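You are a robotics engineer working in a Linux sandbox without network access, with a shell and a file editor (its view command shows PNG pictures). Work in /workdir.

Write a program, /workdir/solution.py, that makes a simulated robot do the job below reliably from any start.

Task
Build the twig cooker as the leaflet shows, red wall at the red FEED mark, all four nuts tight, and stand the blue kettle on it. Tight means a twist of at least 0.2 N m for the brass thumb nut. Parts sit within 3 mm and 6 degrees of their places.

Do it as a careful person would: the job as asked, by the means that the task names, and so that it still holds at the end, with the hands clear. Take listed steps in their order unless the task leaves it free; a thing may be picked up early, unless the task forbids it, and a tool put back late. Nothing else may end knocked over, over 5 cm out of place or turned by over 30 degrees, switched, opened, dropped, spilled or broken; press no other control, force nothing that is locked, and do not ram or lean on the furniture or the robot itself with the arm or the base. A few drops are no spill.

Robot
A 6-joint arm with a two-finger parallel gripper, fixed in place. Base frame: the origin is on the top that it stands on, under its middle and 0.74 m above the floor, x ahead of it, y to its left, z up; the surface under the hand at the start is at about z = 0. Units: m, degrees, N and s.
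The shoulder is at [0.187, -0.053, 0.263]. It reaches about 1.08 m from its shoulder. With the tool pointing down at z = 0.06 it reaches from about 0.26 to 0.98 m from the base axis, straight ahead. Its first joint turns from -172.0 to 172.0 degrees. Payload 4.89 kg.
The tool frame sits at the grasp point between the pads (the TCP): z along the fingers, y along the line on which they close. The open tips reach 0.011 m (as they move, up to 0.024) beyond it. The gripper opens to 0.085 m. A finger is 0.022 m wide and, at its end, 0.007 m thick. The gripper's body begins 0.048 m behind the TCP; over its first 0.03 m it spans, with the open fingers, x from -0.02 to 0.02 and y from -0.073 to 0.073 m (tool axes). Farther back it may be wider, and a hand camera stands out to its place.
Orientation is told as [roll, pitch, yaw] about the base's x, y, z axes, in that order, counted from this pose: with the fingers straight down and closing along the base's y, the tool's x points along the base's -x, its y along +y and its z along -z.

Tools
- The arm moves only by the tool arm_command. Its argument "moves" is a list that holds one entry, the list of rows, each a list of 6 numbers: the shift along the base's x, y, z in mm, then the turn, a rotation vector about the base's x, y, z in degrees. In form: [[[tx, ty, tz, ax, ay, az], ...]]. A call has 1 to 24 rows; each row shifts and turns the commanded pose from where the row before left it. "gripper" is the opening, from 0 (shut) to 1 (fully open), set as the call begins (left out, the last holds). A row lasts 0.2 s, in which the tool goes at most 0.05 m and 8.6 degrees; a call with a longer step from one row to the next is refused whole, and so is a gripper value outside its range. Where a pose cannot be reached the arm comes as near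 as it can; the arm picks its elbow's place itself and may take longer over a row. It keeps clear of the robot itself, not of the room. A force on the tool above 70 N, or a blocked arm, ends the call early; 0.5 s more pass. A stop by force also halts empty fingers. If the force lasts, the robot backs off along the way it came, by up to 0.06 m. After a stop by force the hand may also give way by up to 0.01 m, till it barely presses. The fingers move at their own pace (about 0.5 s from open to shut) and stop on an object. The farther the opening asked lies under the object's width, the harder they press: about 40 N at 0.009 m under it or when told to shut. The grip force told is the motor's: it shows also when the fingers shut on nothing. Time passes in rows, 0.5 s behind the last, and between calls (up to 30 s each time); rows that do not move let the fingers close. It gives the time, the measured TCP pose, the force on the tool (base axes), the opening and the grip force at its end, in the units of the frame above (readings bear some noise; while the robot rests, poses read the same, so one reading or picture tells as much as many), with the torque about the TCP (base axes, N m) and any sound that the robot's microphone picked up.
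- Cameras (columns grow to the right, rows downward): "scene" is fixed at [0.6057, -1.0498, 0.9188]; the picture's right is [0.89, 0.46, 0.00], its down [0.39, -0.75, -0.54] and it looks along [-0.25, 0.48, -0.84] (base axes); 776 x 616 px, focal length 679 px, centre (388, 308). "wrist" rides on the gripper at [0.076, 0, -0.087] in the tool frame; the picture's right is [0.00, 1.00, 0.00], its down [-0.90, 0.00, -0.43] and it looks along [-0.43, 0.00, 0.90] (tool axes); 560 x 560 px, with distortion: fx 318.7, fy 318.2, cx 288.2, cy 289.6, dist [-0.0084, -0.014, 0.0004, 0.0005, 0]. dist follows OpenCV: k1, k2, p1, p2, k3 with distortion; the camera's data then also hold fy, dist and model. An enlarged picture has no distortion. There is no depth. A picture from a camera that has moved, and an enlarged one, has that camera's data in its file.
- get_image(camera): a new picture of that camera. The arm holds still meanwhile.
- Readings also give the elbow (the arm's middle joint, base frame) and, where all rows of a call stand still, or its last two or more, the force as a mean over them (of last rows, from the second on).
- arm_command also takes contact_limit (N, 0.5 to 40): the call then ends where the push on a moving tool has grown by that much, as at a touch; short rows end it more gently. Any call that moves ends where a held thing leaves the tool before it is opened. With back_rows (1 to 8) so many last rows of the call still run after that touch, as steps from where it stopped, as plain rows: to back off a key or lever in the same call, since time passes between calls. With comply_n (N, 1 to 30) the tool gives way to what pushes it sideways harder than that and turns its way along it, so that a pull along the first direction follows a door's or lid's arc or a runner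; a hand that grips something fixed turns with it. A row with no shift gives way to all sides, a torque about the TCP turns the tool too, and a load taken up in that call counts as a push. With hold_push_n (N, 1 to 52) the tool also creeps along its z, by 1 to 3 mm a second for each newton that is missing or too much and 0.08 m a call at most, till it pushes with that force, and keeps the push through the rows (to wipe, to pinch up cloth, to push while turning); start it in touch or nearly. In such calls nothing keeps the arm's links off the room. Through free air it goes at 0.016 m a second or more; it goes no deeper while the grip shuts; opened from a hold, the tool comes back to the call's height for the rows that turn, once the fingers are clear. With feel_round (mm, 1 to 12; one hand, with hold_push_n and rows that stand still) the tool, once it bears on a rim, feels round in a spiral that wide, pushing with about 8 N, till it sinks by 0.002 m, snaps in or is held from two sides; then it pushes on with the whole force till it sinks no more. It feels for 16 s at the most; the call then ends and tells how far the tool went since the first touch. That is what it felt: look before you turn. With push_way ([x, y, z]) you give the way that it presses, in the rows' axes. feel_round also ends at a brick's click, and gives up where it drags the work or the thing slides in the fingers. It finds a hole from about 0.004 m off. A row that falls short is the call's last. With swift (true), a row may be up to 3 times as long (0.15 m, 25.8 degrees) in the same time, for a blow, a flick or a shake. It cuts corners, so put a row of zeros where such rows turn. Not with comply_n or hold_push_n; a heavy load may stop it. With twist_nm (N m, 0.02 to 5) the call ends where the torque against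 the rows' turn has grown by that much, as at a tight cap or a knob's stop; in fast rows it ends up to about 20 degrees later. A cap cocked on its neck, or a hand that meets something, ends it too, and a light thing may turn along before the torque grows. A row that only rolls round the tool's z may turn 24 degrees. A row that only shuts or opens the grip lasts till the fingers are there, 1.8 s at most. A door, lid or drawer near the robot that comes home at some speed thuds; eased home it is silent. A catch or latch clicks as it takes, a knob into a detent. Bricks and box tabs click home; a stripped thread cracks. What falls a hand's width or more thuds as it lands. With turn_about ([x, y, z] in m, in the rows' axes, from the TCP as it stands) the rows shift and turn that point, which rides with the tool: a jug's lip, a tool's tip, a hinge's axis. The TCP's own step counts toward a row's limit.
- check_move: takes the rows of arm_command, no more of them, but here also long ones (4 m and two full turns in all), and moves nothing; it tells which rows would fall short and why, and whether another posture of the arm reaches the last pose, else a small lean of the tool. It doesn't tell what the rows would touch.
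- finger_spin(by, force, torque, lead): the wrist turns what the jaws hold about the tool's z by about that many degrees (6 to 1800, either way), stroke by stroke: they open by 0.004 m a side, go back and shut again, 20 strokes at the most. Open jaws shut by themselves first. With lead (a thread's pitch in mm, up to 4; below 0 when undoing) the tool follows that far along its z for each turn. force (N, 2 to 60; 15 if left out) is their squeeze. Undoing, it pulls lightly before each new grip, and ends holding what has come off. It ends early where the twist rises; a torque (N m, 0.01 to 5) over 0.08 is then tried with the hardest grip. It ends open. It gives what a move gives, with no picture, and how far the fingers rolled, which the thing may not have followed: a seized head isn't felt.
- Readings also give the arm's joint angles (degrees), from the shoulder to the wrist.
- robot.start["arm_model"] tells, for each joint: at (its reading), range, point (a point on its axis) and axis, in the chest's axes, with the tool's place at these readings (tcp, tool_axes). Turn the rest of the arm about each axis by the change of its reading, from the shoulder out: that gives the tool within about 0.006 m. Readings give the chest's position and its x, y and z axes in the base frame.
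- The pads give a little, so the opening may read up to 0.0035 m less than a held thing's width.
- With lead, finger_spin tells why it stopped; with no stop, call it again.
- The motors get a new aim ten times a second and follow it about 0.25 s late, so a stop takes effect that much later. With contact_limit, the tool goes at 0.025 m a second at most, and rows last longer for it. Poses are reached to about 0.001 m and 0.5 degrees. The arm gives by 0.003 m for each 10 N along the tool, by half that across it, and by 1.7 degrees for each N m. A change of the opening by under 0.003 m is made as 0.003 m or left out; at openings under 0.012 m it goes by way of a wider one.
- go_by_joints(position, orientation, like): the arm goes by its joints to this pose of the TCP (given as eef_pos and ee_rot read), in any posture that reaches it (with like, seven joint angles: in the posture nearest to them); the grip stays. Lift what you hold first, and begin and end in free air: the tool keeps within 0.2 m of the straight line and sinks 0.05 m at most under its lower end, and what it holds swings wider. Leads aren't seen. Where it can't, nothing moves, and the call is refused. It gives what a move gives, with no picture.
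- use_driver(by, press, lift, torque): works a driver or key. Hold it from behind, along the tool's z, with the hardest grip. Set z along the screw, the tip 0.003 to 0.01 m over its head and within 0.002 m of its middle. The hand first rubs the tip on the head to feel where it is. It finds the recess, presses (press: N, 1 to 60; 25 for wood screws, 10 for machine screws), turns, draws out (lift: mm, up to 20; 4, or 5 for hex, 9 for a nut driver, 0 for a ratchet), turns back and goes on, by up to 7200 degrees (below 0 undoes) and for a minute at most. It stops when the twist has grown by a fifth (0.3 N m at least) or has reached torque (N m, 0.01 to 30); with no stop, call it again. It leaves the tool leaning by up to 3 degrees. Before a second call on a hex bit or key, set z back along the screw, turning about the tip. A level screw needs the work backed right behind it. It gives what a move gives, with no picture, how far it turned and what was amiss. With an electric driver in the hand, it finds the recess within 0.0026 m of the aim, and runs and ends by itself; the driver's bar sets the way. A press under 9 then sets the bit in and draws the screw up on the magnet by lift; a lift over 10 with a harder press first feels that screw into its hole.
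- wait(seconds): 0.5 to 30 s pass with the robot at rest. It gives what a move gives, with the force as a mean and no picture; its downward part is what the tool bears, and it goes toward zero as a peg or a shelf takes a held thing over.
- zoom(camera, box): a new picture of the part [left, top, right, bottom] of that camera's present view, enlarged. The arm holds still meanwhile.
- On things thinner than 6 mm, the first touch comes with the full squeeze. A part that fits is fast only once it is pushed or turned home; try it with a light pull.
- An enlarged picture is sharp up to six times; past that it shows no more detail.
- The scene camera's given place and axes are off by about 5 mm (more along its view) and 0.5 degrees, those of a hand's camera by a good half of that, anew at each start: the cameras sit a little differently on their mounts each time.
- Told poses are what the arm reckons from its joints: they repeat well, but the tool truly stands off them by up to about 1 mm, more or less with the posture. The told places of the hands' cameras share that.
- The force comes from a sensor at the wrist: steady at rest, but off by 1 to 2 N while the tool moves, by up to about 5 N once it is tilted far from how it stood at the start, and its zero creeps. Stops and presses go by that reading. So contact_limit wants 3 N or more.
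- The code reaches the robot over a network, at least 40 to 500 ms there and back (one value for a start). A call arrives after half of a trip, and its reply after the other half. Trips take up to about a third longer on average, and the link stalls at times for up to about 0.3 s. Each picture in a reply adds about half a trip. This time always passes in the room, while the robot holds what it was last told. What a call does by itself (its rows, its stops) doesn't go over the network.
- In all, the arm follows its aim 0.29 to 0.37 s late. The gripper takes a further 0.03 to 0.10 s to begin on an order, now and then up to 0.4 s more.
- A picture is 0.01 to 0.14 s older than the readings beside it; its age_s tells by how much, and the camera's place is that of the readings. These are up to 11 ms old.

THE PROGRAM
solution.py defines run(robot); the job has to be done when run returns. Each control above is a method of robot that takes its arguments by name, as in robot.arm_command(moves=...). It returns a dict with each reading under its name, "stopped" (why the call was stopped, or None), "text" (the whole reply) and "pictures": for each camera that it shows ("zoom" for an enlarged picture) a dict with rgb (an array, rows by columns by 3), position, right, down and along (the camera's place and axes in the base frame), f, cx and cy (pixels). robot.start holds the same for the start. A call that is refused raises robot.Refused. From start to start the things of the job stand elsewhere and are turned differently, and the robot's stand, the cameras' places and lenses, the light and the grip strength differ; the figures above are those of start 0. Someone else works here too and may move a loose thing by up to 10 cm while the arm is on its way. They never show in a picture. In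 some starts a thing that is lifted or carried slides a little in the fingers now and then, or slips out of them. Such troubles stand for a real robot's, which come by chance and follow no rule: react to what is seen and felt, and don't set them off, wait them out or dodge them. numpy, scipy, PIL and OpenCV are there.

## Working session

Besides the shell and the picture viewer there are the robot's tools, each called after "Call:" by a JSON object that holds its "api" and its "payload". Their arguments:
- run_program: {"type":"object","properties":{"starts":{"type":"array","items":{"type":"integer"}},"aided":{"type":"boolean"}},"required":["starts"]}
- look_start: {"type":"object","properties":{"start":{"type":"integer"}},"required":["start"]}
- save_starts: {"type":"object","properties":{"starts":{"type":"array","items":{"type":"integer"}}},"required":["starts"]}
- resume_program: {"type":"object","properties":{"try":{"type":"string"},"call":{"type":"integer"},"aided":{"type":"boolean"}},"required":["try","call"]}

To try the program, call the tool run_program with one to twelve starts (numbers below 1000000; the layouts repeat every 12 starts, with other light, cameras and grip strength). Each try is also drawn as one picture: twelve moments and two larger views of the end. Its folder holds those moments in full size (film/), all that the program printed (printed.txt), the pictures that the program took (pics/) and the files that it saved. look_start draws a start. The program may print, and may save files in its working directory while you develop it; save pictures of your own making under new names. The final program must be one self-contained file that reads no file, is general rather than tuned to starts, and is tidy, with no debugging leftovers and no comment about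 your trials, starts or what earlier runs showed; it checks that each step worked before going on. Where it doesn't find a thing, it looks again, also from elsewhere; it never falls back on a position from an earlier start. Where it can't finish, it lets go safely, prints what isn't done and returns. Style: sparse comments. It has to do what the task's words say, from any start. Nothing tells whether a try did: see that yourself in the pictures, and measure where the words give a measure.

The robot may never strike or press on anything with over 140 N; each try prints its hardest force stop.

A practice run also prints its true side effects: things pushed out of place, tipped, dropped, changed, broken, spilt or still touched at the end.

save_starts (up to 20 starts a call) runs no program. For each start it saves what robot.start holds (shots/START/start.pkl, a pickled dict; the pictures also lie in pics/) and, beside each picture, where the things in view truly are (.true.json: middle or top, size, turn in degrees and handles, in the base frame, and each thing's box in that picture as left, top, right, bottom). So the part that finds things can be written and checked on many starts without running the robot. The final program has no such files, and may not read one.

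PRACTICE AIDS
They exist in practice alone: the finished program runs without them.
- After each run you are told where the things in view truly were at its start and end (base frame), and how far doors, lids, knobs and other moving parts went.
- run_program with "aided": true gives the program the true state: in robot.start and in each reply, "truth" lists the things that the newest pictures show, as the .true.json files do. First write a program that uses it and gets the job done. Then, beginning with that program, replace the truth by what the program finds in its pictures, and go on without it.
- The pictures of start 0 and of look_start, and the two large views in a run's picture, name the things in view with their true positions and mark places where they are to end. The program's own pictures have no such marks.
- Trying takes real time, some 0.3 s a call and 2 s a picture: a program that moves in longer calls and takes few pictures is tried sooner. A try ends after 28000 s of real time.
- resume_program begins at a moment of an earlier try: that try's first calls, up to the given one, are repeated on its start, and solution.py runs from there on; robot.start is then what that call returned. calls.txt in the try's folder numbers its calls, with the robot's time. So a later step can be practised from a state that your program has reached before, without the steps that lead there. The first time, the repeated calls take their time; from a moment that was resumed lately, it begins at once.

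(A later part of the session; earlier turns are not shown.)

Call:
{"api": "run_program", "payload": {"starts": [24,25,26,27,28,29,30,31,32,33,34,35], "aided": true}}

```text
start 24: the program ran to its end; ended at 1171 s after 667 calls; force stops 0; side effects: none; picture: runs/012_start24/film.png
truly, at the start (base frame, m): cooker hearth middle [0.278, -0.517, 0.065], turned 85.0 degrees; grooved post middle [0.353, -0.955, 0.062], turned 62.0 degrees; grooved post middle [0.377, -0.911, 0.062], turned 62.0 degrees; grooved post middle [0.292, -0.922, 0.062], turned 62.0 degrees; grooved post middle [0.315, -0.878, 0.062], turned 62.0 degrees; feed wall middle [0.393, -0.727, 0.06], turned 86.0 degrees; vented wall middle [0.343, -0.723, 0.06], turned 86.0 degrees; vented wall middle [0.293, -0.719, 0.06], turned 86.0 degrees; vented wall middle [0.243, -0.715, 0.06], turned 86.0 degrees; ash pan middle [0.446, -0.292, 0.012], turned 84.0 degrees; fire grate middle [0.448, -0.118, 0.014], turned 95.0 degrees; top plate middle [0.239, -0.276, 0.01], turned 87.0 degrees; pot bar middle [0.493, -0.735, 0.022], turned 86.0 degrees; pot bar middle [0.444, -0.731, 0.022], turned 86.0 degrees; blue billy kettle middle [0.198, -0.107, 0.06], turned 167.0 degrees; brass thumb nut middle [0.503, -0.608, 0.009], turned 83.0 degrees
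truly, at the end (base frame, m): cooker hearth middle [0.277, -0.516, 0.065], turned 85.0 degrees; grooved post middle [0.325, -0.586, 0.062], turned -94.0 degrees; grooved post middle [0.336, -0.456, 0.062], turned 85.0 degrees; grooved post middle [0.207, -0.445, 0.062], turned -5.0 degrees; feed wall middle [0.331, -0.52, 0.062], turned 85.0 degrees; vented wall middle [0.271, -0.451, 0.062], turned 175.0 degrees; vented wall middle [0.261, -0.581, 0.062], turned 175.0 degrees; fire grate middle [0.266, -0.516, 0.044], turned 85.0 degrees; top plate middle [0.266, -0.516, 0.121], turned 85.0 degrees; pot bar middle [0.266, -0.515, 0.135], turned 86.0 degrees; pot bar middle [0.266, -0.516, 0.135], turned 176.0 degrees; blue billy kettle middle [0.267, -0.505, 0.206], turned 86.0 degrees; brass thumb nut middle [0.326, -0.585, 0.124], turned 35.0 degrees; brass thumb nut middle [0.336, -0.456, 0.124], turned 25.0 degrees; brass thumb nut middle [0.196, -0.575, 0.124], turned -171.0 degrees; brass thumb nut middle [0.207, -0.445, 0.124], turned 38.0 degrees
post: the post sits badly
grate: the grate is not where it was
vented wall: the vented wall sits badly
vented wall: the vented wall does not go in
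bar with its notch up: this is the other bar

start 25: the program ran to its end; ended at 1297 s after 594 calls; force stops 0; side effects: none; picture: runs/012_start25/film.png
truly, at the start (base frame, m): cooker hearth middle [0.309, -0.528, 0.065], turned 75.0 degrees; grooved post middle [0.358, -0.946, 0.062], turned 81.0 degrees; grooved post middle [0.366, -0.897, 0.062], turned 81.0 degrees; grooved post middle [0.289, -0.936, 0.062], turned 81.0 degrees; grooved post middle [0.297, -0.886, 0.062], turned 81.0 degrees; feed wall middle [0.385, -0.761, 0.06], turned 92.0 degrees; vented wall middle [0.335, -0.763, 0.06], turned 92.0 degrees; vented wall middle [0.285, -0.764, 0.06], turned 92.0 degrees; vented wall middle [0.235, -0.766, 0.06], turned 92.0 degrees; ash pan middle [0.429, -0.313, 0.012], turned 73.0 degrees; fire grate middle [0.429, -0.127, 0.014], turned 85.0 degrees; top plate middle [0.261, -0.284, 0.01], turned 92.0 degrees; pot bar middle [0.486, -0.758, 0.022], turned 92.0 degrees; pot bar middle [0.436, -0.76, 0.022], turned 92.0 degrees; blue billy kettle middle [0.25, -0.092, 0.06], turned 161.0 degrees; brass thumb nut middle [0.496, -0.598, 0.009], turned 87.0 degrees
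truly, at the end (base frame, m): cooker hearth middle [0.309, -0.527, 0.065], turned 75.0 degrees; grooved post middle [0.343, -0.604, 0.062], turned -16.0 degrees; grooved post middle [0.378, -0.479, 0.062], turned 76.0 degrees; grooved post middle [0.218, -0.57, 0.062], turned 75.0 degrees; feed wall middle [0.361, -0.542, 0.062], turned 75.0 degrees; vented wall middle [0.28, -0.587, 0.062], turned 165.0 degrees; ash pan middle [0.298, -0.524, 0.024], turned 17.0 degrees; fire grate middle [0.298, -0.525, 0.044], turned 75.0 degrees; top plate middle [0.298, -0.525, 0.121], turned 74.0 degrees; pot bar middle [0.298, -0.525, 0.135], turned 75.0 degrees; pot bar middle [0.299, -0.525, 0.135], turned 165.0 degrees; blue billy kettle middle [0.302, -0.513, 0.206], turned 75.0 degrees; brass thumb nut middle [0.343, -0.604, 0.124], turned 39.0 degrees; brass thumb nut middle [0.378, -0.479, 0.124], turned 53.0 degrees; brass thumb nut middle [0.252, -0.444, 0.124], turned 73.0 degrees; brass thumb nut middle [0.218, -0.57, 0.124], turned 5.0 degrees
bar with its notch up: this is the other bar

start 26: the program ran to its end; ended at 5 s after 4 calls; force stops 0; side effects: none; picture: runs/012_start26/film.png
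truly, at the start (base frame, m): cooker hearth middle [0.506, -0.31, 0.065], turned 8.0 degrees; grooved post middle [0.083, -0.489, 0.062], turned 9.0 degrees; grooved post middle [0.133, -0.481, 0.062], turned 9.0 degrees; grooved post middle [0.072, -0.42, 0.062], turned 9.0 degrees; grooved post middle [0.121, -0.412, 0.062], turned 9.0 degrees; feed wall middle [0.241, -0.401, 0.06], turned 3.0 degrees; vented wall middle [0.238, -0.351, 0.06], turned 3.0 degrees; vented wall middle [0.235, -0.302, 0.06], turned 3.0 degrees; vented wall middle [0.232, -0.252, 0.06], turned 3.0 degrees; ash pan middle [0.684, -0.443, 0.012], turned 2.0 degrees; fire grate middle [0.835, -0.45, 0.014], turned 12.0 degrees; top plate middle [0.713, -0.235, 0.01], turned -1.0 degrees; pot bar middle [0.246, -0.502, 0.022], turned 3.0 degrees; pot bar middle [0.243, -0.452, 0.022], turned 3.0 degrees; blue billy kettle middle [0.89, -0.28, 0.06], turned 72.0 degrees; brass thumb nut middle [0.36, -0.416, 0.009], turned 6.0 degrees
truly, at the end (base frame, m): cooker hearth middle [0.506, -0.31, 0.065], turned 8.0 degrees; grooved post middle [0.083, -0.489, 0.062], turned 9.0 degrees; grooved post middle [0.133, -0.481, 0.062], turned 9.0 degrees; grooved post middle [0.072, -0.42, 0.062], turned 9.0 degrees; grooved post middle [0.121, -0.412, 0.062], turned 9.0 degrees; feed wall middle [0.241, -0.401, 0.06], turned 3.0 degrees; vented wall middle [0.238, -0.351, 0.06], turned 3.0 degrees; vented wall middle [0.235, -0.302, 0.06], turned 3.0 degrees; vented wall middle [0.232, -0.252, 0.06], turned 3.0 degrees; ash pan middle [0.684, -0.443, 0.012], turned 2.0 degrees; fire grate middle [0.835, -0.45, 0.014], turned 12.0 degrees; top plate middle [0.713, -0.235, 0.01], turned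 -1.0 degrees; pot bar middle [0.246, -0.502, 0.022], turned 3.0 degrees; pot bar middle [0.243, -0.452, 0.022], turned 3.0 degrees; blue billy kettle middle [0.89, -0.28, 0.06], turned 72.0 degrees; brass thumb nut middle [0.36, -0.416, 0.009], turned 6.0 degrees
did not get to {T[:3, 3].round(3)}: {stopped}')
<run_path>.Trouble: the arm did not get to [ 0.016 -0.446  0.38 ]: None

start 27: the program ran to its end; ended at 1105 s after 619 calls; force stops 0; side effects: twig kettle is still touched; picture: runs/012_start27/film.png
truly, at the start (base frame, m): cooker hearth middle [0.554, 0.098, 0.065], turned 46.0 degrees; grooved post middle [0.329, -0.225, 0.062], turned 49.0 degrees; grooved post middle [0.362, -0.187, 0.062], turned 49.0 degrees; grooved post middle [0.276, -0.179, 0.062], turned 49.0 degrees; grooved post middle [0.309, -0.141, 0.062], turned 49.0 degrees; feed wall middle [0.419, -0.069, 0.06], turned 37.0 degrees; vented wall middle [0.389, -0.029, 0.06], turned 37.0 degrees; vented wall middle [0.359, 0.011, 0.06], turned 37.0 degrees; vented wall middle [0.329, 0.051, 0.06], turned 37.0 degrees; ash pan middle [0.821, 0.165, 0.012], turned 49.0 degrees; fire grate middle [0.872, 0.337, 0.014], turned 20.0 degrees; top plate middle [0.66, 0.303, 0.01], turned 48.0 degrees; pot bar middle [0.48, -0.15, 0.022], turned 37.0 degrees; pot bar middle [0.45, -0.11, 0.022], turned 37.0 degrees; blue billy kettle middle [0.728, 0.49, 0.06], turned 135.0 degrees; brass thumb nut middle [0.606, -0.088, 0.009], turned 35.0 degrees
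truly, at the end (base frame, m): cooker hearth middle [0.554, 0.097, 0.065], turned 47.0 degrees; grooved post middle [0.638, 0.107, 0.062], turned 137.0 degrees; grooved post middle [0.548, 0.013, 0.062], turned 49.0 degrees; grooved post middle [0.454, 0.103, 0.062], turned 136.0 degrees; grooved post middle [0.543, 0.197, 0.062], turned 136.0 degrees; feed wall middle [0.593, 0.06, 0.062], turned 46.0 degrees; vented wall middle [0.59, 0.152, 0.062], turned -43.0 degrees; vented wall middle [0.501, 0.057, 0.062], turned -44.0 degrees; vented wall middle [0.499, 0.15, 0.062], turned 46.0 degrees; ash pan middle [0.546, 0.105, 0.024], turned 28.0 degrees; fire grate middle [0.546, 0.105, 0.044], turned 46.0 degrees; top plate middle [0.546, 0.105, 0.121], turned 47.0 degrees; pot bar middle [0.546, 0.105, 0.135], turned 46.0 degrees; pot bar middle [0.546, 0.105, 0.135], turned -44.0 degrees; blue billy kettle middle [0.555, 0.113, 0.257], turned 47.0 degrees; brass thumb nut middle [0.454, 0.102, 0.124], turned -9.0 degrees
nut: the nut is not where it was
bar with its notch up: this is the other bar
kettle: the hearth is not where it was
kettle: the hearth is not where it was
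kettle: the hearth is not where it was
kettle: the hearth is not where it was
kettle: the hearth is not where it was
kettle: the hearth is not where it was
n.py", line 1011, in step
    raise Trouble(f'gave up on the {step[0].name}')
<run_path>.Trouble: gave up on the kettle

start 28: the program ran to its end; ended at 1078 s after 592 calls; force stops 0; side effects: none; picture: runs/012_start28/film.png
truly, at the start (base frame, m): cooker hearth middle [0.316, -0.539, 0.065], turned 83.0 degrees; grooved post middle [0.314, -0.902, 0.062], turned 100.0 degrees; grooved post middle [0.305, -0.852, 0.062], turned 100.0 degrees; grooved post middle [0.245, -0.914, 0.062], turned 100.0 degrees; grooved post middle [0.236, -0.865, 0.062], turned 100.0 degrees; feed wall middle [0.32, -0.722, 0.06], turned 85.0 degrees; vented wall middle [0.27, -0.718, 0.06], turned 85.0 degrees; vented wall middle [0.22, -0.714, 0.06], turned 85.0 degrees; vented wall middle [0.17, -0.71, 0.06], turned 85.0 degrees; ash pan middle [0.409, -0.331, 0.012], turned 91.0 degrees; fire grate middle [0.457, -0.166, 0.014], turned 82.0 degrees; top plate middle [0.226, -0.326, 0.01], turned 88.0 degrees; pot bar middle [0.42, -0.73, 0.022], turned 85.0 degrees; pot bar middle [0.371, -0.726, 0.022], turned 85.0 degrees; blue billy kettle middle [0.271, -0.122, 0.06], turned -170.0 degrees; brass thumb nut middle [0.483, -0.67, 0.009], turned 126.0 degrees
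truly, at the end (base frame, m): cooker hearth middle [0.316, -0.538, 0.065], turned 83.0 degrees; grooved post middle [0.361, -0.61, 0.062], turned 83.0 degrees; grooved post middle [0.248, -0.464, 0.062], turned 83.0 degrees; grooved post middle [0.377, -0.481, 0.062], turned 83.0 degrees; feed wall middle [0.369, -0.545, 0.062], turned 83.0 degrees; vented wall middle [0.312, -0.472, 0.062], turned 173.0 degrees; top plate middle [0.305, -0.537, 0.121], turned 83.0 degrees; pot bar middle [0.305, -0.537, 0.135], turned 83.0 degrees; pot bar middle [0.305, -0.537, 0.135], turned 173.0 degrees; blue billy kettle middle [0.306, -0.524, 0.206], turned 83.0 degrees; brass thumb nut middle [0.361, -0.609, 0.124], turned 108.0 degrees; brass thumb nut middle [0.377, -0.48, 0.124], turned 63.0 degrees; brass thumb nut middle [0.248, -0.465, 0.124], turned 66.0 degrees; brass thumb nut middle [0.232, -0.594, 0.124], turned 47.0 degrees; slotted block middle [0.296, -0.72, 0.016], turned 85.0 degrees; cooker leaflet middle [-0.016, -0.451, 0.133], turned 84.0 degrees
post: stopped in row 8: the held thing left the tool; the commanded pose is now the measured one
bar with its notch up: this is the other bar

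start 29: the program ran to its end; ended at 1321 s after 596 calls; force stops 0; side effects: twig kettle is still touched; picture: runs/012_start29/film.png
truly, at the start (base frame, m): cooker hearth middle [0.547, 0.149, 0.065], turned 40.0 degrees; grooved post middle [0.332, -0.212, 0.062], turned 34.0 degrees; grooved post middle [0.373, -0.184, 0.062], turned 34.0 degrees; grooved post middle [0.293, -0.154, 0.062], turned 34.0 degrees; grooved post middle [0.334, -0.126, 0.062], turned 34.0 degrees; feed wall middle [0.439, -0.052, 0.06], turned 44.0 degrees; vented wall middle [0.404, -0.016, 0.06], turned 44.0 degrees; vented wall middle [0.37, 0.02, 0.06], turned 44.0 degrees; vented wall middle [0.335, 0.057, 0.06], turned 44.0 degrees; ash pan middle [0.787, 0.158, 0.012], turned 49.0 degrees; fire grate middle [0.934, 0.323, 0.014], turned 55.0 degrees; top plate middle [0.698, 0.312, 0.01], turned 39.0 degrees; pot bar middle [0.508, -0.125, 0.022], turned 44.0 degrees; pot bar middle [0.474, -0.089, 0.022], turned 44.0 degrees; blue billy kettle middle [0.755, 0.506, 0.06], turned 129.0 degrees; brass thumb nut middle [0.636, 0.032, 0.009], turned 24.0 degrees
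truly, at the end (base frame, m): cooker hearth middle [0.545, 0.149, 0.065], turned 40.0 degrees; grooved post middle [0.629, 0.149, 0.062], turned -140.0 degrees; grooved post middle [0.53, 0.066, 0.062], turned 40.0 degrees; grooved post middle [0.546, 0.249, 0.062], turned 130.0 degrees; feed wall middle [0.579, 0.107, 0.062], turned 40.0 degrees; vented wall middle [0.588, 0.199, 0.062], turned -50.0 degrees; vented wall middle [0.488, 0.116, 0.062], turned -50.0 degrees; ash pan middle [0.538, 0.156, 0.024], turned 80.0 degrees; fire grate middle [0.539, 0.157, 0.044], turned 40.0 degrees; top plate middle [0.538, 0.157, 0.121], turned 40.0 degrees; pot bar middle [0.538, 0.158, 0.135], turned 41.0 degrees; pot bar middle [0.538, 0.158, 0.135], turned -50.0 degrees; blue billy kettle middle [0.545, 0.163, 0.256], turned 40.0 degrees; brass thumb nut middle [0.546, 0.249, 0.124], turned -50.0 degrees; brass thumb nut middle [0.629, 0.149, 0.124], turned 47.0 degrees; brass thumb nut middle [0.446, 0.165, 0.124], turned 4.0 degrees
bar with its notch up: this is the other bar
kettle: the hearth is not where it was
kettle: the hearth is not where it was
kettle: the hearth is not where it was
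kettle: the hearth is not where it was
kettle: the hearth is not where it was
kettle: the hearth is not where it was
n.py", line 1011, in step
    raise Trouble(f'gave up on the {step[0].name}')
<run_path>.Trouble: gave up on the kettle

start 30: the program ran to its end; ended at 861 s after 443 calls; force stops 0; side effects: none; picture: runs/012_start30/film.png
truly, at the start (base frame, m): cooker hearth middle [0.324, -0.52, 0.065], turned 97.0 degrees; grooved post middle [0.37, -0.939, 0.062], turned 72.0 degrees; grooved post middle [0.385, -0.891, 0.062], turned 72.0 degrees; grooved post middle [0.303, -0.918, 0.062], turned 72.0 degrees; grooved post middle [0.318, -0.87, 0.062], turned 72.0 degrees; feed wall middle [0.398, -0.741, 0.06], turned 97.0 degrees; vented wall middle [0.349, -0.747, 0.06], turned 97.0 degrees; vented wall middle [0.299, -0.753, 0.06], turned 97.0 degrees; vented wall middle [0.249, -0.76, 0.06], turned 97.0 degrees; ash pan middle [0.462, -0.314, 0.012], turned 85.0 degrees; fire grate middle [0.416, -0.128, 0.014], turned 83.0 degrees; top plate middle [0.239, -0.307, 0.01], turned 107.0 degrees; pot bar middle [0.499, -0.729, 0.022], turned 97.0 degrees; pot bar middle [0.449, -0.735, 0.022], turned 97.0 degrees; blue billy kettle middle [0.24, -0.138, 0.06], turned 179.0 degrees; brass thumb nut middle [0.472, -0.601, 0.009], turned 88.0 degrees
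truly, at the end (base frame, m): cooker hearth middle [0.324, -0.52, 0.065], turned 97.0 degrees; grooved post middle [0.385, -0.579, 0.062], turned 6.0 degrees; grooved post middle [0.37, -0.449, 0.062], turned 97.0 degrees; grooved post middle [0.241, -0.464, 0.062], turned 96.0 degrees; grooved post middle [0.255, -0.594, 0.062], turned 96.0 degrees; feed wall middle [0.378, -0.515, 0.062], turned 97.0 degrees; vented wall middle [0.305, -0.457, 0.062], turned -173.0 degrees; vented wall middle [0.321, -0.586, 0.062], turned -173.0 degrees; vented wall middle [0.249, -0.529, 0.062], turned 97.0 degrees; ash pan middle [0.314, -0.521, 0.024], turned 55.0 degrees; fire grate middle [0.313, -0.521, 0.044], turned 92.0 degrees; top plate middle [0.237, -0.301, 0.01], turned 112.0 degrees; pot bar middle [0.498, -0.729, 0.022], turned 97.0 degrees; pot bar middle [0.448, -0.735, 0.022], turned 97.0 degrees; blue billy kettle middle [0.24, -0.138, 0.06], turned 179.0 degrees; brass thumb nut middle [0.472, -0.601, 0.009], turned 88.0 degrees
ash pan: the ash pan is not where it was
grate: the arm did not get to [ 0.417 -0.127  0.196]: stopped in row 6: the held thing left the tool; the commanded pose is now the measured one
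top plate: the fingers missed the top plate
top plate: the fingers missed the top plate
top plate: the fingers missed the top plate
top plate: the fingers missed the top plate
top plate: the fingers missed the top plate
top plate: the fingers missed the top plate
y", line 1011, in step
    raise Trouble(f'gave up on the {step[0].name}')
<run_path>.Trouble: gave up on the top plate

start 31: the program ran to its end; ended at 1289 s after 636 calls; force stops 0; side effects: twig kettle is still touched; picture: runs/012_start31/film.png
truly, at the start (base frame, m): cooker hearth middle [0.323, -0.534, 0.065], turned 97.0 degrees; grooved post middle [0.426, -0.9, 0.062], turned 101.0 degrees; grooved post middle [0.416, -0.85, 0.062], turned 101.0 degrees; grooved post middle [0.357, -0.913, 0.062], turned 101.0 degrees; grooved post middle [0.347, -0.863, 0.062], turned 101.0 degrees; feed wall middle [0.378, -0.72, 0.06], turned 98.0 degrees; vented wall middle [0.329, -0.727, 0.06], turned 98.0 degrees; vented wall middle [0.279, -0.734, 0.06], turned 98.0 degrees; vented wall middle [0.23, -0.741, 0.06], turned 98.0 degrees; ash pan middle [0.441, -0.304, 0.012], turned 84.0 degrees; fire grate middle [0.46, -0.15, 0.014], turned 78.0 degrees; top plate middle [0.235, -0.319, 0.01], turned 79.0 degrees; pot bar middle [0.479, -0.706, 0.022], turned 98.0 degrees; pot bar middle [0.429, -0.713, 0.022], turned 98.0 degrees; blue billy kettle middle [0.299, -0.125, 0.06], turned -179.0 degrees; brass thumb nut middle [0.496, -0.612, 0.009], turned 85.0 degrees
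truly, at the end (base frame, m): cooker hearth middle [0.323, -0.533, 0.065], turned 97.0 degrees; grooved post middle [0.384, -0.592, 0.062], turned 97.0 degrees; grooved post middle [0.24, -0.478, 0.062], turned 96.0 degrees; grooved post middle [0.369, -0.463, 0.062], turned 96.0 degrees; grooved post middle [0.254, -0.607, 0.062], turned 96.0 degrees; feed wall middle [0.377, -0.528, 0.062], turned 96.0 degrees; vented wall middle [0.304, -0.47, 0.062], turned -173.0 degrees; vented wall middle [0.319, -0.6, 0.062], turned -173.0 degrees; ash pan middle [0.311, -0.534, 0.024], turned 49.0 degrees; fire grate middle [0.312, -0.535, 0.044], turned 96.0 degrees; top plate middle [0.312, -0.534, 0.121], turned 97.0 degrees; pot bar middle [0.312, -0.534, 0.135], turned 97.0 degrees; pot bar middle [0.312, -0.534, 0.135], turned -173.0 degrees; blue billy kettle middle [0.31, -0.523, 0.258], turned 97.0 degrees; brass thumb nut middle [0.384, -0.592, 0.124], turned 66.0 degrees; brass thumb nut middle [0.369, -0.462, 0.124], turned 64.0 degrees
grate: the grate is not where it was
nut: the arm did not get to [ 0.369 -0.398  0.028]: stopped in row 9: the force on the tool changed by as much as was asked; the commanded pose now lies on the row's line, as far along as the tool got
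nut: the arm did not get to [ 0.369 -0.398  0.028]: stopped in row 9: the force on the tool changed by as much as was asked; the commanded pose now lies on the row's line, as far along as the tool got
bar with its notch up: this is the other bar
kettle: the hearth is not where it was
kettle: the hearth is not where it was
kettle: the hearth is not where it was
kettle: the hearth is not where it was
kettle: the hearth is not where it was
kettle: the hearth is not where it was
n.py", line 1011, in step
    raise Trouble(f'gave up on the {step[0].name}')
<run_path>.Trouble: gave up on the kettle

start 32: the program ran to its end; ended at 1128 s after 593 calls; force stops 0; side effects: none; picture: runs/012_start32/film.png
truly, at the start (base frame, m): cooker hearth middle [0.296, -0.52, 0.065], turned 77.0 degrees; grooved post middle [0.38, -0.939, 0.062], turned 69.0 degrees; grooved post middle [0.398, -0.893, 0.062], turned 69.0 degrees; grooved post middle [0.314, -0.914, 0.062], turned 69.0 degrees; grooved post middle [0.332, -0.867, 0.062], turned 69.0 degrees; feed wall middle [0.379, -0.745, 0.06], turned 99.0 degrees; vented wall middle [0.33, -0.753, 0.06], turned 99.0 degrees; vented wall middle [0.28, -0.761, 0.06], turned 99.0 degrees; vented wall middle [0.231, -0.769, 0.06], turned 99.0 degrees; ash pan middle [0.43, -0.321, 0.012], turned 75.0 degrees; fire grate middle [0.419, -0.12, 0.014], turned 103.0 degrees; top plate middle [0.237, -0.3, 0.01], turned 75.0 degrees; pot bar middle [0.479, -0.728, 0.022], turned 99.0 degrees; pot bar middle [0.43, -0.736, 0.022], turned 99.0 degrees; blue billy kettle middle [0.212, -0.092, 0.06], turned -166.0 degrees; brass thumb nut middle [0.499, -0.631, 0.009], turned 87.0 degrees
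truly, at the end (base frame, m): cooker hearth middle [0.296, -0.518, 0.065], turned 77.0 degrees; grooved post middle [0.334, -0.594, 0.062], turned -12.0 degrees; grooved post middle [0.363, -0.467, 0.062], turned 77.0 degrees; grooved post middle [0.207, -0.565, 0.062], turned 78.0 degrees; feed wall middle [0.348, -0.531, 0.062], turned 77.0 degrees; vented wall middle [0.299, -0.453, 0.062], turned 167.0 degrees; vented wall middle [0.271, -0.58, 0.062], turned 167.0 degrees; vented wall middle [0.221, -0.502, 0.062], turned 78.0 degrees; ash pan middle [0.285, -0.516, 0.024], turned 50.0 degrees; fire grate middle [0.285, -0.516, 0.044], turned 72.0 degrees; top plate middle [0.286, -0.516, 0.121], turned 77.0 degrees; pot bar middle [0.285, -0.517, 0.135], turned 78.0 degrees; pot bar middle [0.285, -0.517, 0.135], turned 167.0 degrees; blue billy kettle middle [0.287, -0.505, 0.206], turned 78.0 degrees; brass thumb nut middle [0.334, -0.594, 0.124], turned 79.0 degrees; brass thumb nut middle [0.362, -0.467, 0.124], turned 5.0 degrees
bar with its notch up: this is the other bar

start 33: the program ran to its end; ended at 1175 s after 601 calls; force stops 0; side effects: none; picture: runs/012_start33/film.png
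truly, at the start (base frame, m): cooker hearth middle [0.289, -0.531, 0.065], turned 104.0 degrees; grooved post middle [0.281, -0.898, 0.062], turned 99.0 degrees; grooved post middle [0.273, -0.849, 0.062], turned 99.0 degrees; grooved post middle [0.212, -0.909, 0.062], turned 99.0 degrees; grooved post middle [0.204, -0.86, 0.062], turned 99.0 degrees; feed wall middle [0.345, -0.735, 0.06], turned 83.0 degrees; vented wall middle [0.295, -0.728, 0.06], turned 83.0 degrees; vented wall middle [0.246, -0.722, 0.06], turned 83.0 degrees; vented wall middle [0.196, -0.715, 0.06], turned 83.0 degrees; ash pan middle [0.4, -0.316, 0.012], turned 90.0 degrees; fire grate middle [0.435, -0.122, 0.014], turned 79.0 degrees; top plate middle [0.227, -0.301, 0.01], turned 73.0 degrees; pot bar middle [0.445, -0.748, 0.022], turned 83.0 degrees; pot bar middle [0.395, -0.741, 0.022], turned 83.0 degrees; blue billy kettle middle [0.231, -0.085, 0.06], turned 153.0 degrees; brass thumb nut middle [0.469, -0.635, 0.009], turned 87.0 degrees
truly, at the end (base frame, m): cooker hearth middle [0.288, -0.53, 0.065], turned 104.0 degrees; grooved post middle [0.325, -0.454, 0.062], turned 104.0 degrees; grooved post middle [0.23, -0.612, 0.062], turned 103.0 degrees; grooved post middle [0.356, -0.58, 0.062], turned 104.0 degrees; feed wall middle [0.341, -0.518, 0.062], turned 104.0 degrees; vented wall middle [0.262, -0.47, 0.062], turned 14.0 degrees; vented wall middle [0.294, -0.596, 0.062], turned 14.0 degrees; ash pan middle [0.276, -0.533, 0.024], turned 54.0 degrees; fire grate middle [0.278, -0.533, 0.044], turned 104.0 degrees; top plate middle [0.278, -0.533, 0.121], turned 14.0 degrees; pot bar middle [0.278, -0.533, 0.135], turned 104.0 degrees; pot bar middle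 [0.278, -0.533, 0.135], turned 14.0 degrees; blue billy kettle middle [0.276, -0.522, 0.206], turned 105.0 degrees; brass thumb nut middle [0.356, -0.58, 0.124], turned 69.0 degrees; brass thumb nut middle [0.325, -0.454, 0.124], turned 76.0 degrees; brass thumb nut middle [0.199, -0.485, 0.124], turned 50.0 degrees
post: the arm did not get to [ 0.204 -0.86   0.253]: stopped in row 1: the held thing left the tool; the commanded pose is now the measured one
bar with its notch up: this is the other bar

start 34: the program ran to its end; ended at 1102 s after 598 calls; force stops 0; side effects: none; picture: runs/012_start34/film.png
truly, at the start (base frame, m): cooker hearth middle [0.293, -0.542, 0.065], turned 85.0 degrees; grooved post middle [0.319, -0.915, 0.062], turned 97.0 degrees; grooved post middle [0.313, -0.866, 0.062], turned 97.0 degrees; grooved post middle [0.25, -0.924, 0.062], turned 97.0 degrees; grooved post middle [0.243, -0.875, 0.062], turned 97.0 degrees; feed wall middle [0.361, -0.732, 0.06], turned 103.0 degrees; vented wall middle [0.312, -0.743, 0.06], turned 103.0 degrees; vented wall middle [0.263, -0.754, 0.06], turned 103.0 degrees; vented wall middle [0.215, -0.765, 0.06], turned 103.0 degrees; ash pan middle [0.42, -0.311, 0.012], turned 102.0 degrees; fire grate middle [0.456, -0.132, 0.014], turned 76.0 degrees; top plate middle [0.246, -0.288, 0.01], turned 95.0 degrees; pot bar middle [0.46, -0.71, 0.022], turned 103.0 degrees; pot bar middle [0.411, -0.721, 0.022], turned 103.0 degrees; blue billy kettle middle [0.198, -0.089, 0.06], turned -158.0 degrees; brass thumb nut middle [0.46, -0.611, 0.009], turned 82.0 degrees
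truly, at the end (base frame, m): cooker hearth middle [0.293, -0.541, 0.065], turned 85.0 degrees; grooved post middle [0.341, -0.611, 0.062], turned 86.0 degrees; grooved post middle [0.223, -0.469, 0.062], turned 84.0 degrees; grooved post middle [0.353, -0.481, 0.062], turned 84.0 degrees; feed wall middle [0.347, -0.546, 0.062], turned 85.0 degrees; vented wall middle [0.288, -0.475, 0.062], turned 175.0 degrees; vented wall middle [0.276, -0.605, 0.062], turned 175.0 degrees; fire grate middle [0.282, -0.54, 0.044], turned 84.0 degrees; top plate middle [0.283, -0.539, 0.121], turned 85.0 degrees; pot bar middle [0.282, -0.539, 0.135], turned 85.0 degrees; pot bar middle [0.282, -0.539, 0.135], turned 175.0 degrees; blue billy kettle middle [0.283, -0.528, 0.206], turned 84.0 degrees; brass thumb nut middle [0.341, -0.61, 0.124], turned 73.0 degrees; brass thumb nut middle [0.353, -0.481, 0.124], turned 65.0 degrees; brass thumb nut middle [0.223, -0.469, 0.124], turned 50.0 degrees; brass thumb nut middle [0.211, -0.598, 0.124], turned 47.0 degrees
nut: the nut is not where it was
bar with its notch up: this is the other bar

start 35: the program ran to its end; ended at 1104 s after 584 calls; force stops 0; side effects: none; picture: runs/012_start35/film.png
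truly, at the start (base frame, m): cooker hearth middle [0.305, -0.512, 0.065], turned 115.0 degrees; grooved post middle [0.371, -0.902, 0.062], turned 117.0 degrees; grooved post middle [0.348, -0.857, 0.062], turned 117.0 degrees; grooved post middle [0.308, -0.934, 0.062], turned 117.0 degrees; grooved post middle [0.286, -0.889, 0.062], turned 117.0 degrees; feed wall middle [0.343, -0.736, 0.06], turned 94.0 degrees; vented wall middle [0.293, -0.74, 0.06], turned 94.0 degrees; vented wall middle [0.244, -0.744, 0.06], turned 94.0 degrees; vented wall middle [0.194, -0.748, 0.06], turned 94.0 degrees; ash pan middle [0.44, -0.315, 0.012], turned 90.0 degrees; fire grate middle [0.456, -0.174, 0.014], turned 81.0 degrees; top plate middle [0.255, -0.282, 0.01], turned 96.0 degrees; pot bar middle [0.444, -0.728, 0.022], turned 94.0 degrees; pot bar middle [0.394, -0.732, 0.022], turned 94.0 degrees; blue billy kettle middle [0.214, -0.095, 0.06], turned 160.0 degrees; brass thumb nut middle [0.494, -0.617, 0.009], turned 97.0 degrees
truly, at the end (base frame, m): cooker hearth middle [0.305, -0.511, 0.065], turned 115.0 degrees; grooved post middle [0.326, -0.43, 0.062], turned 115.0 degrees; grooved post middle [0.264, -0.602, 0.062], turned 115.0 degrees; grooved post middle [0.381, -0.547, 0.062], turned 115.0 degrees; feed wall middle [0.353, -0.489, 0.062], turned 115.0 degrees; vented wall middle [0.323, -0.575, 0.062], turned 25.0 degrees; fire grate middle [0.295, -0.516, 0.044], turned 115.0 degrees; top plate middle [0.296, -0.516, 0.121], turned 25.0 degrees; pot bar middle [0.295, -0.516, 0.135], turned 115.0 degrees; pot bar middle [0.295, -0.517, 0.135], turned 25.0 degrees; blue billy kettle middle [0.291, -0.507, 0.206], turned 115.0 degrees;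 brass thumb nut middle [0.382, -0.547, 0.124], turned 79.0 degrees; brass thumb nut middle [0.326, -0.429, 0.124], turned 29.0 degrees; brass thumb nut middle [0.209, -0.485, 0.124], turned 60.0 degrees; brass thumb nut middle [0.264, -0.602, 0.124], turned 67.0 degrees; cooker leaflet middle [0.022, -0.547, 0.133], turned 99.0 degrees
vented wall: the vented wall is not where it was
bar with its notch up: this is the other bar
```

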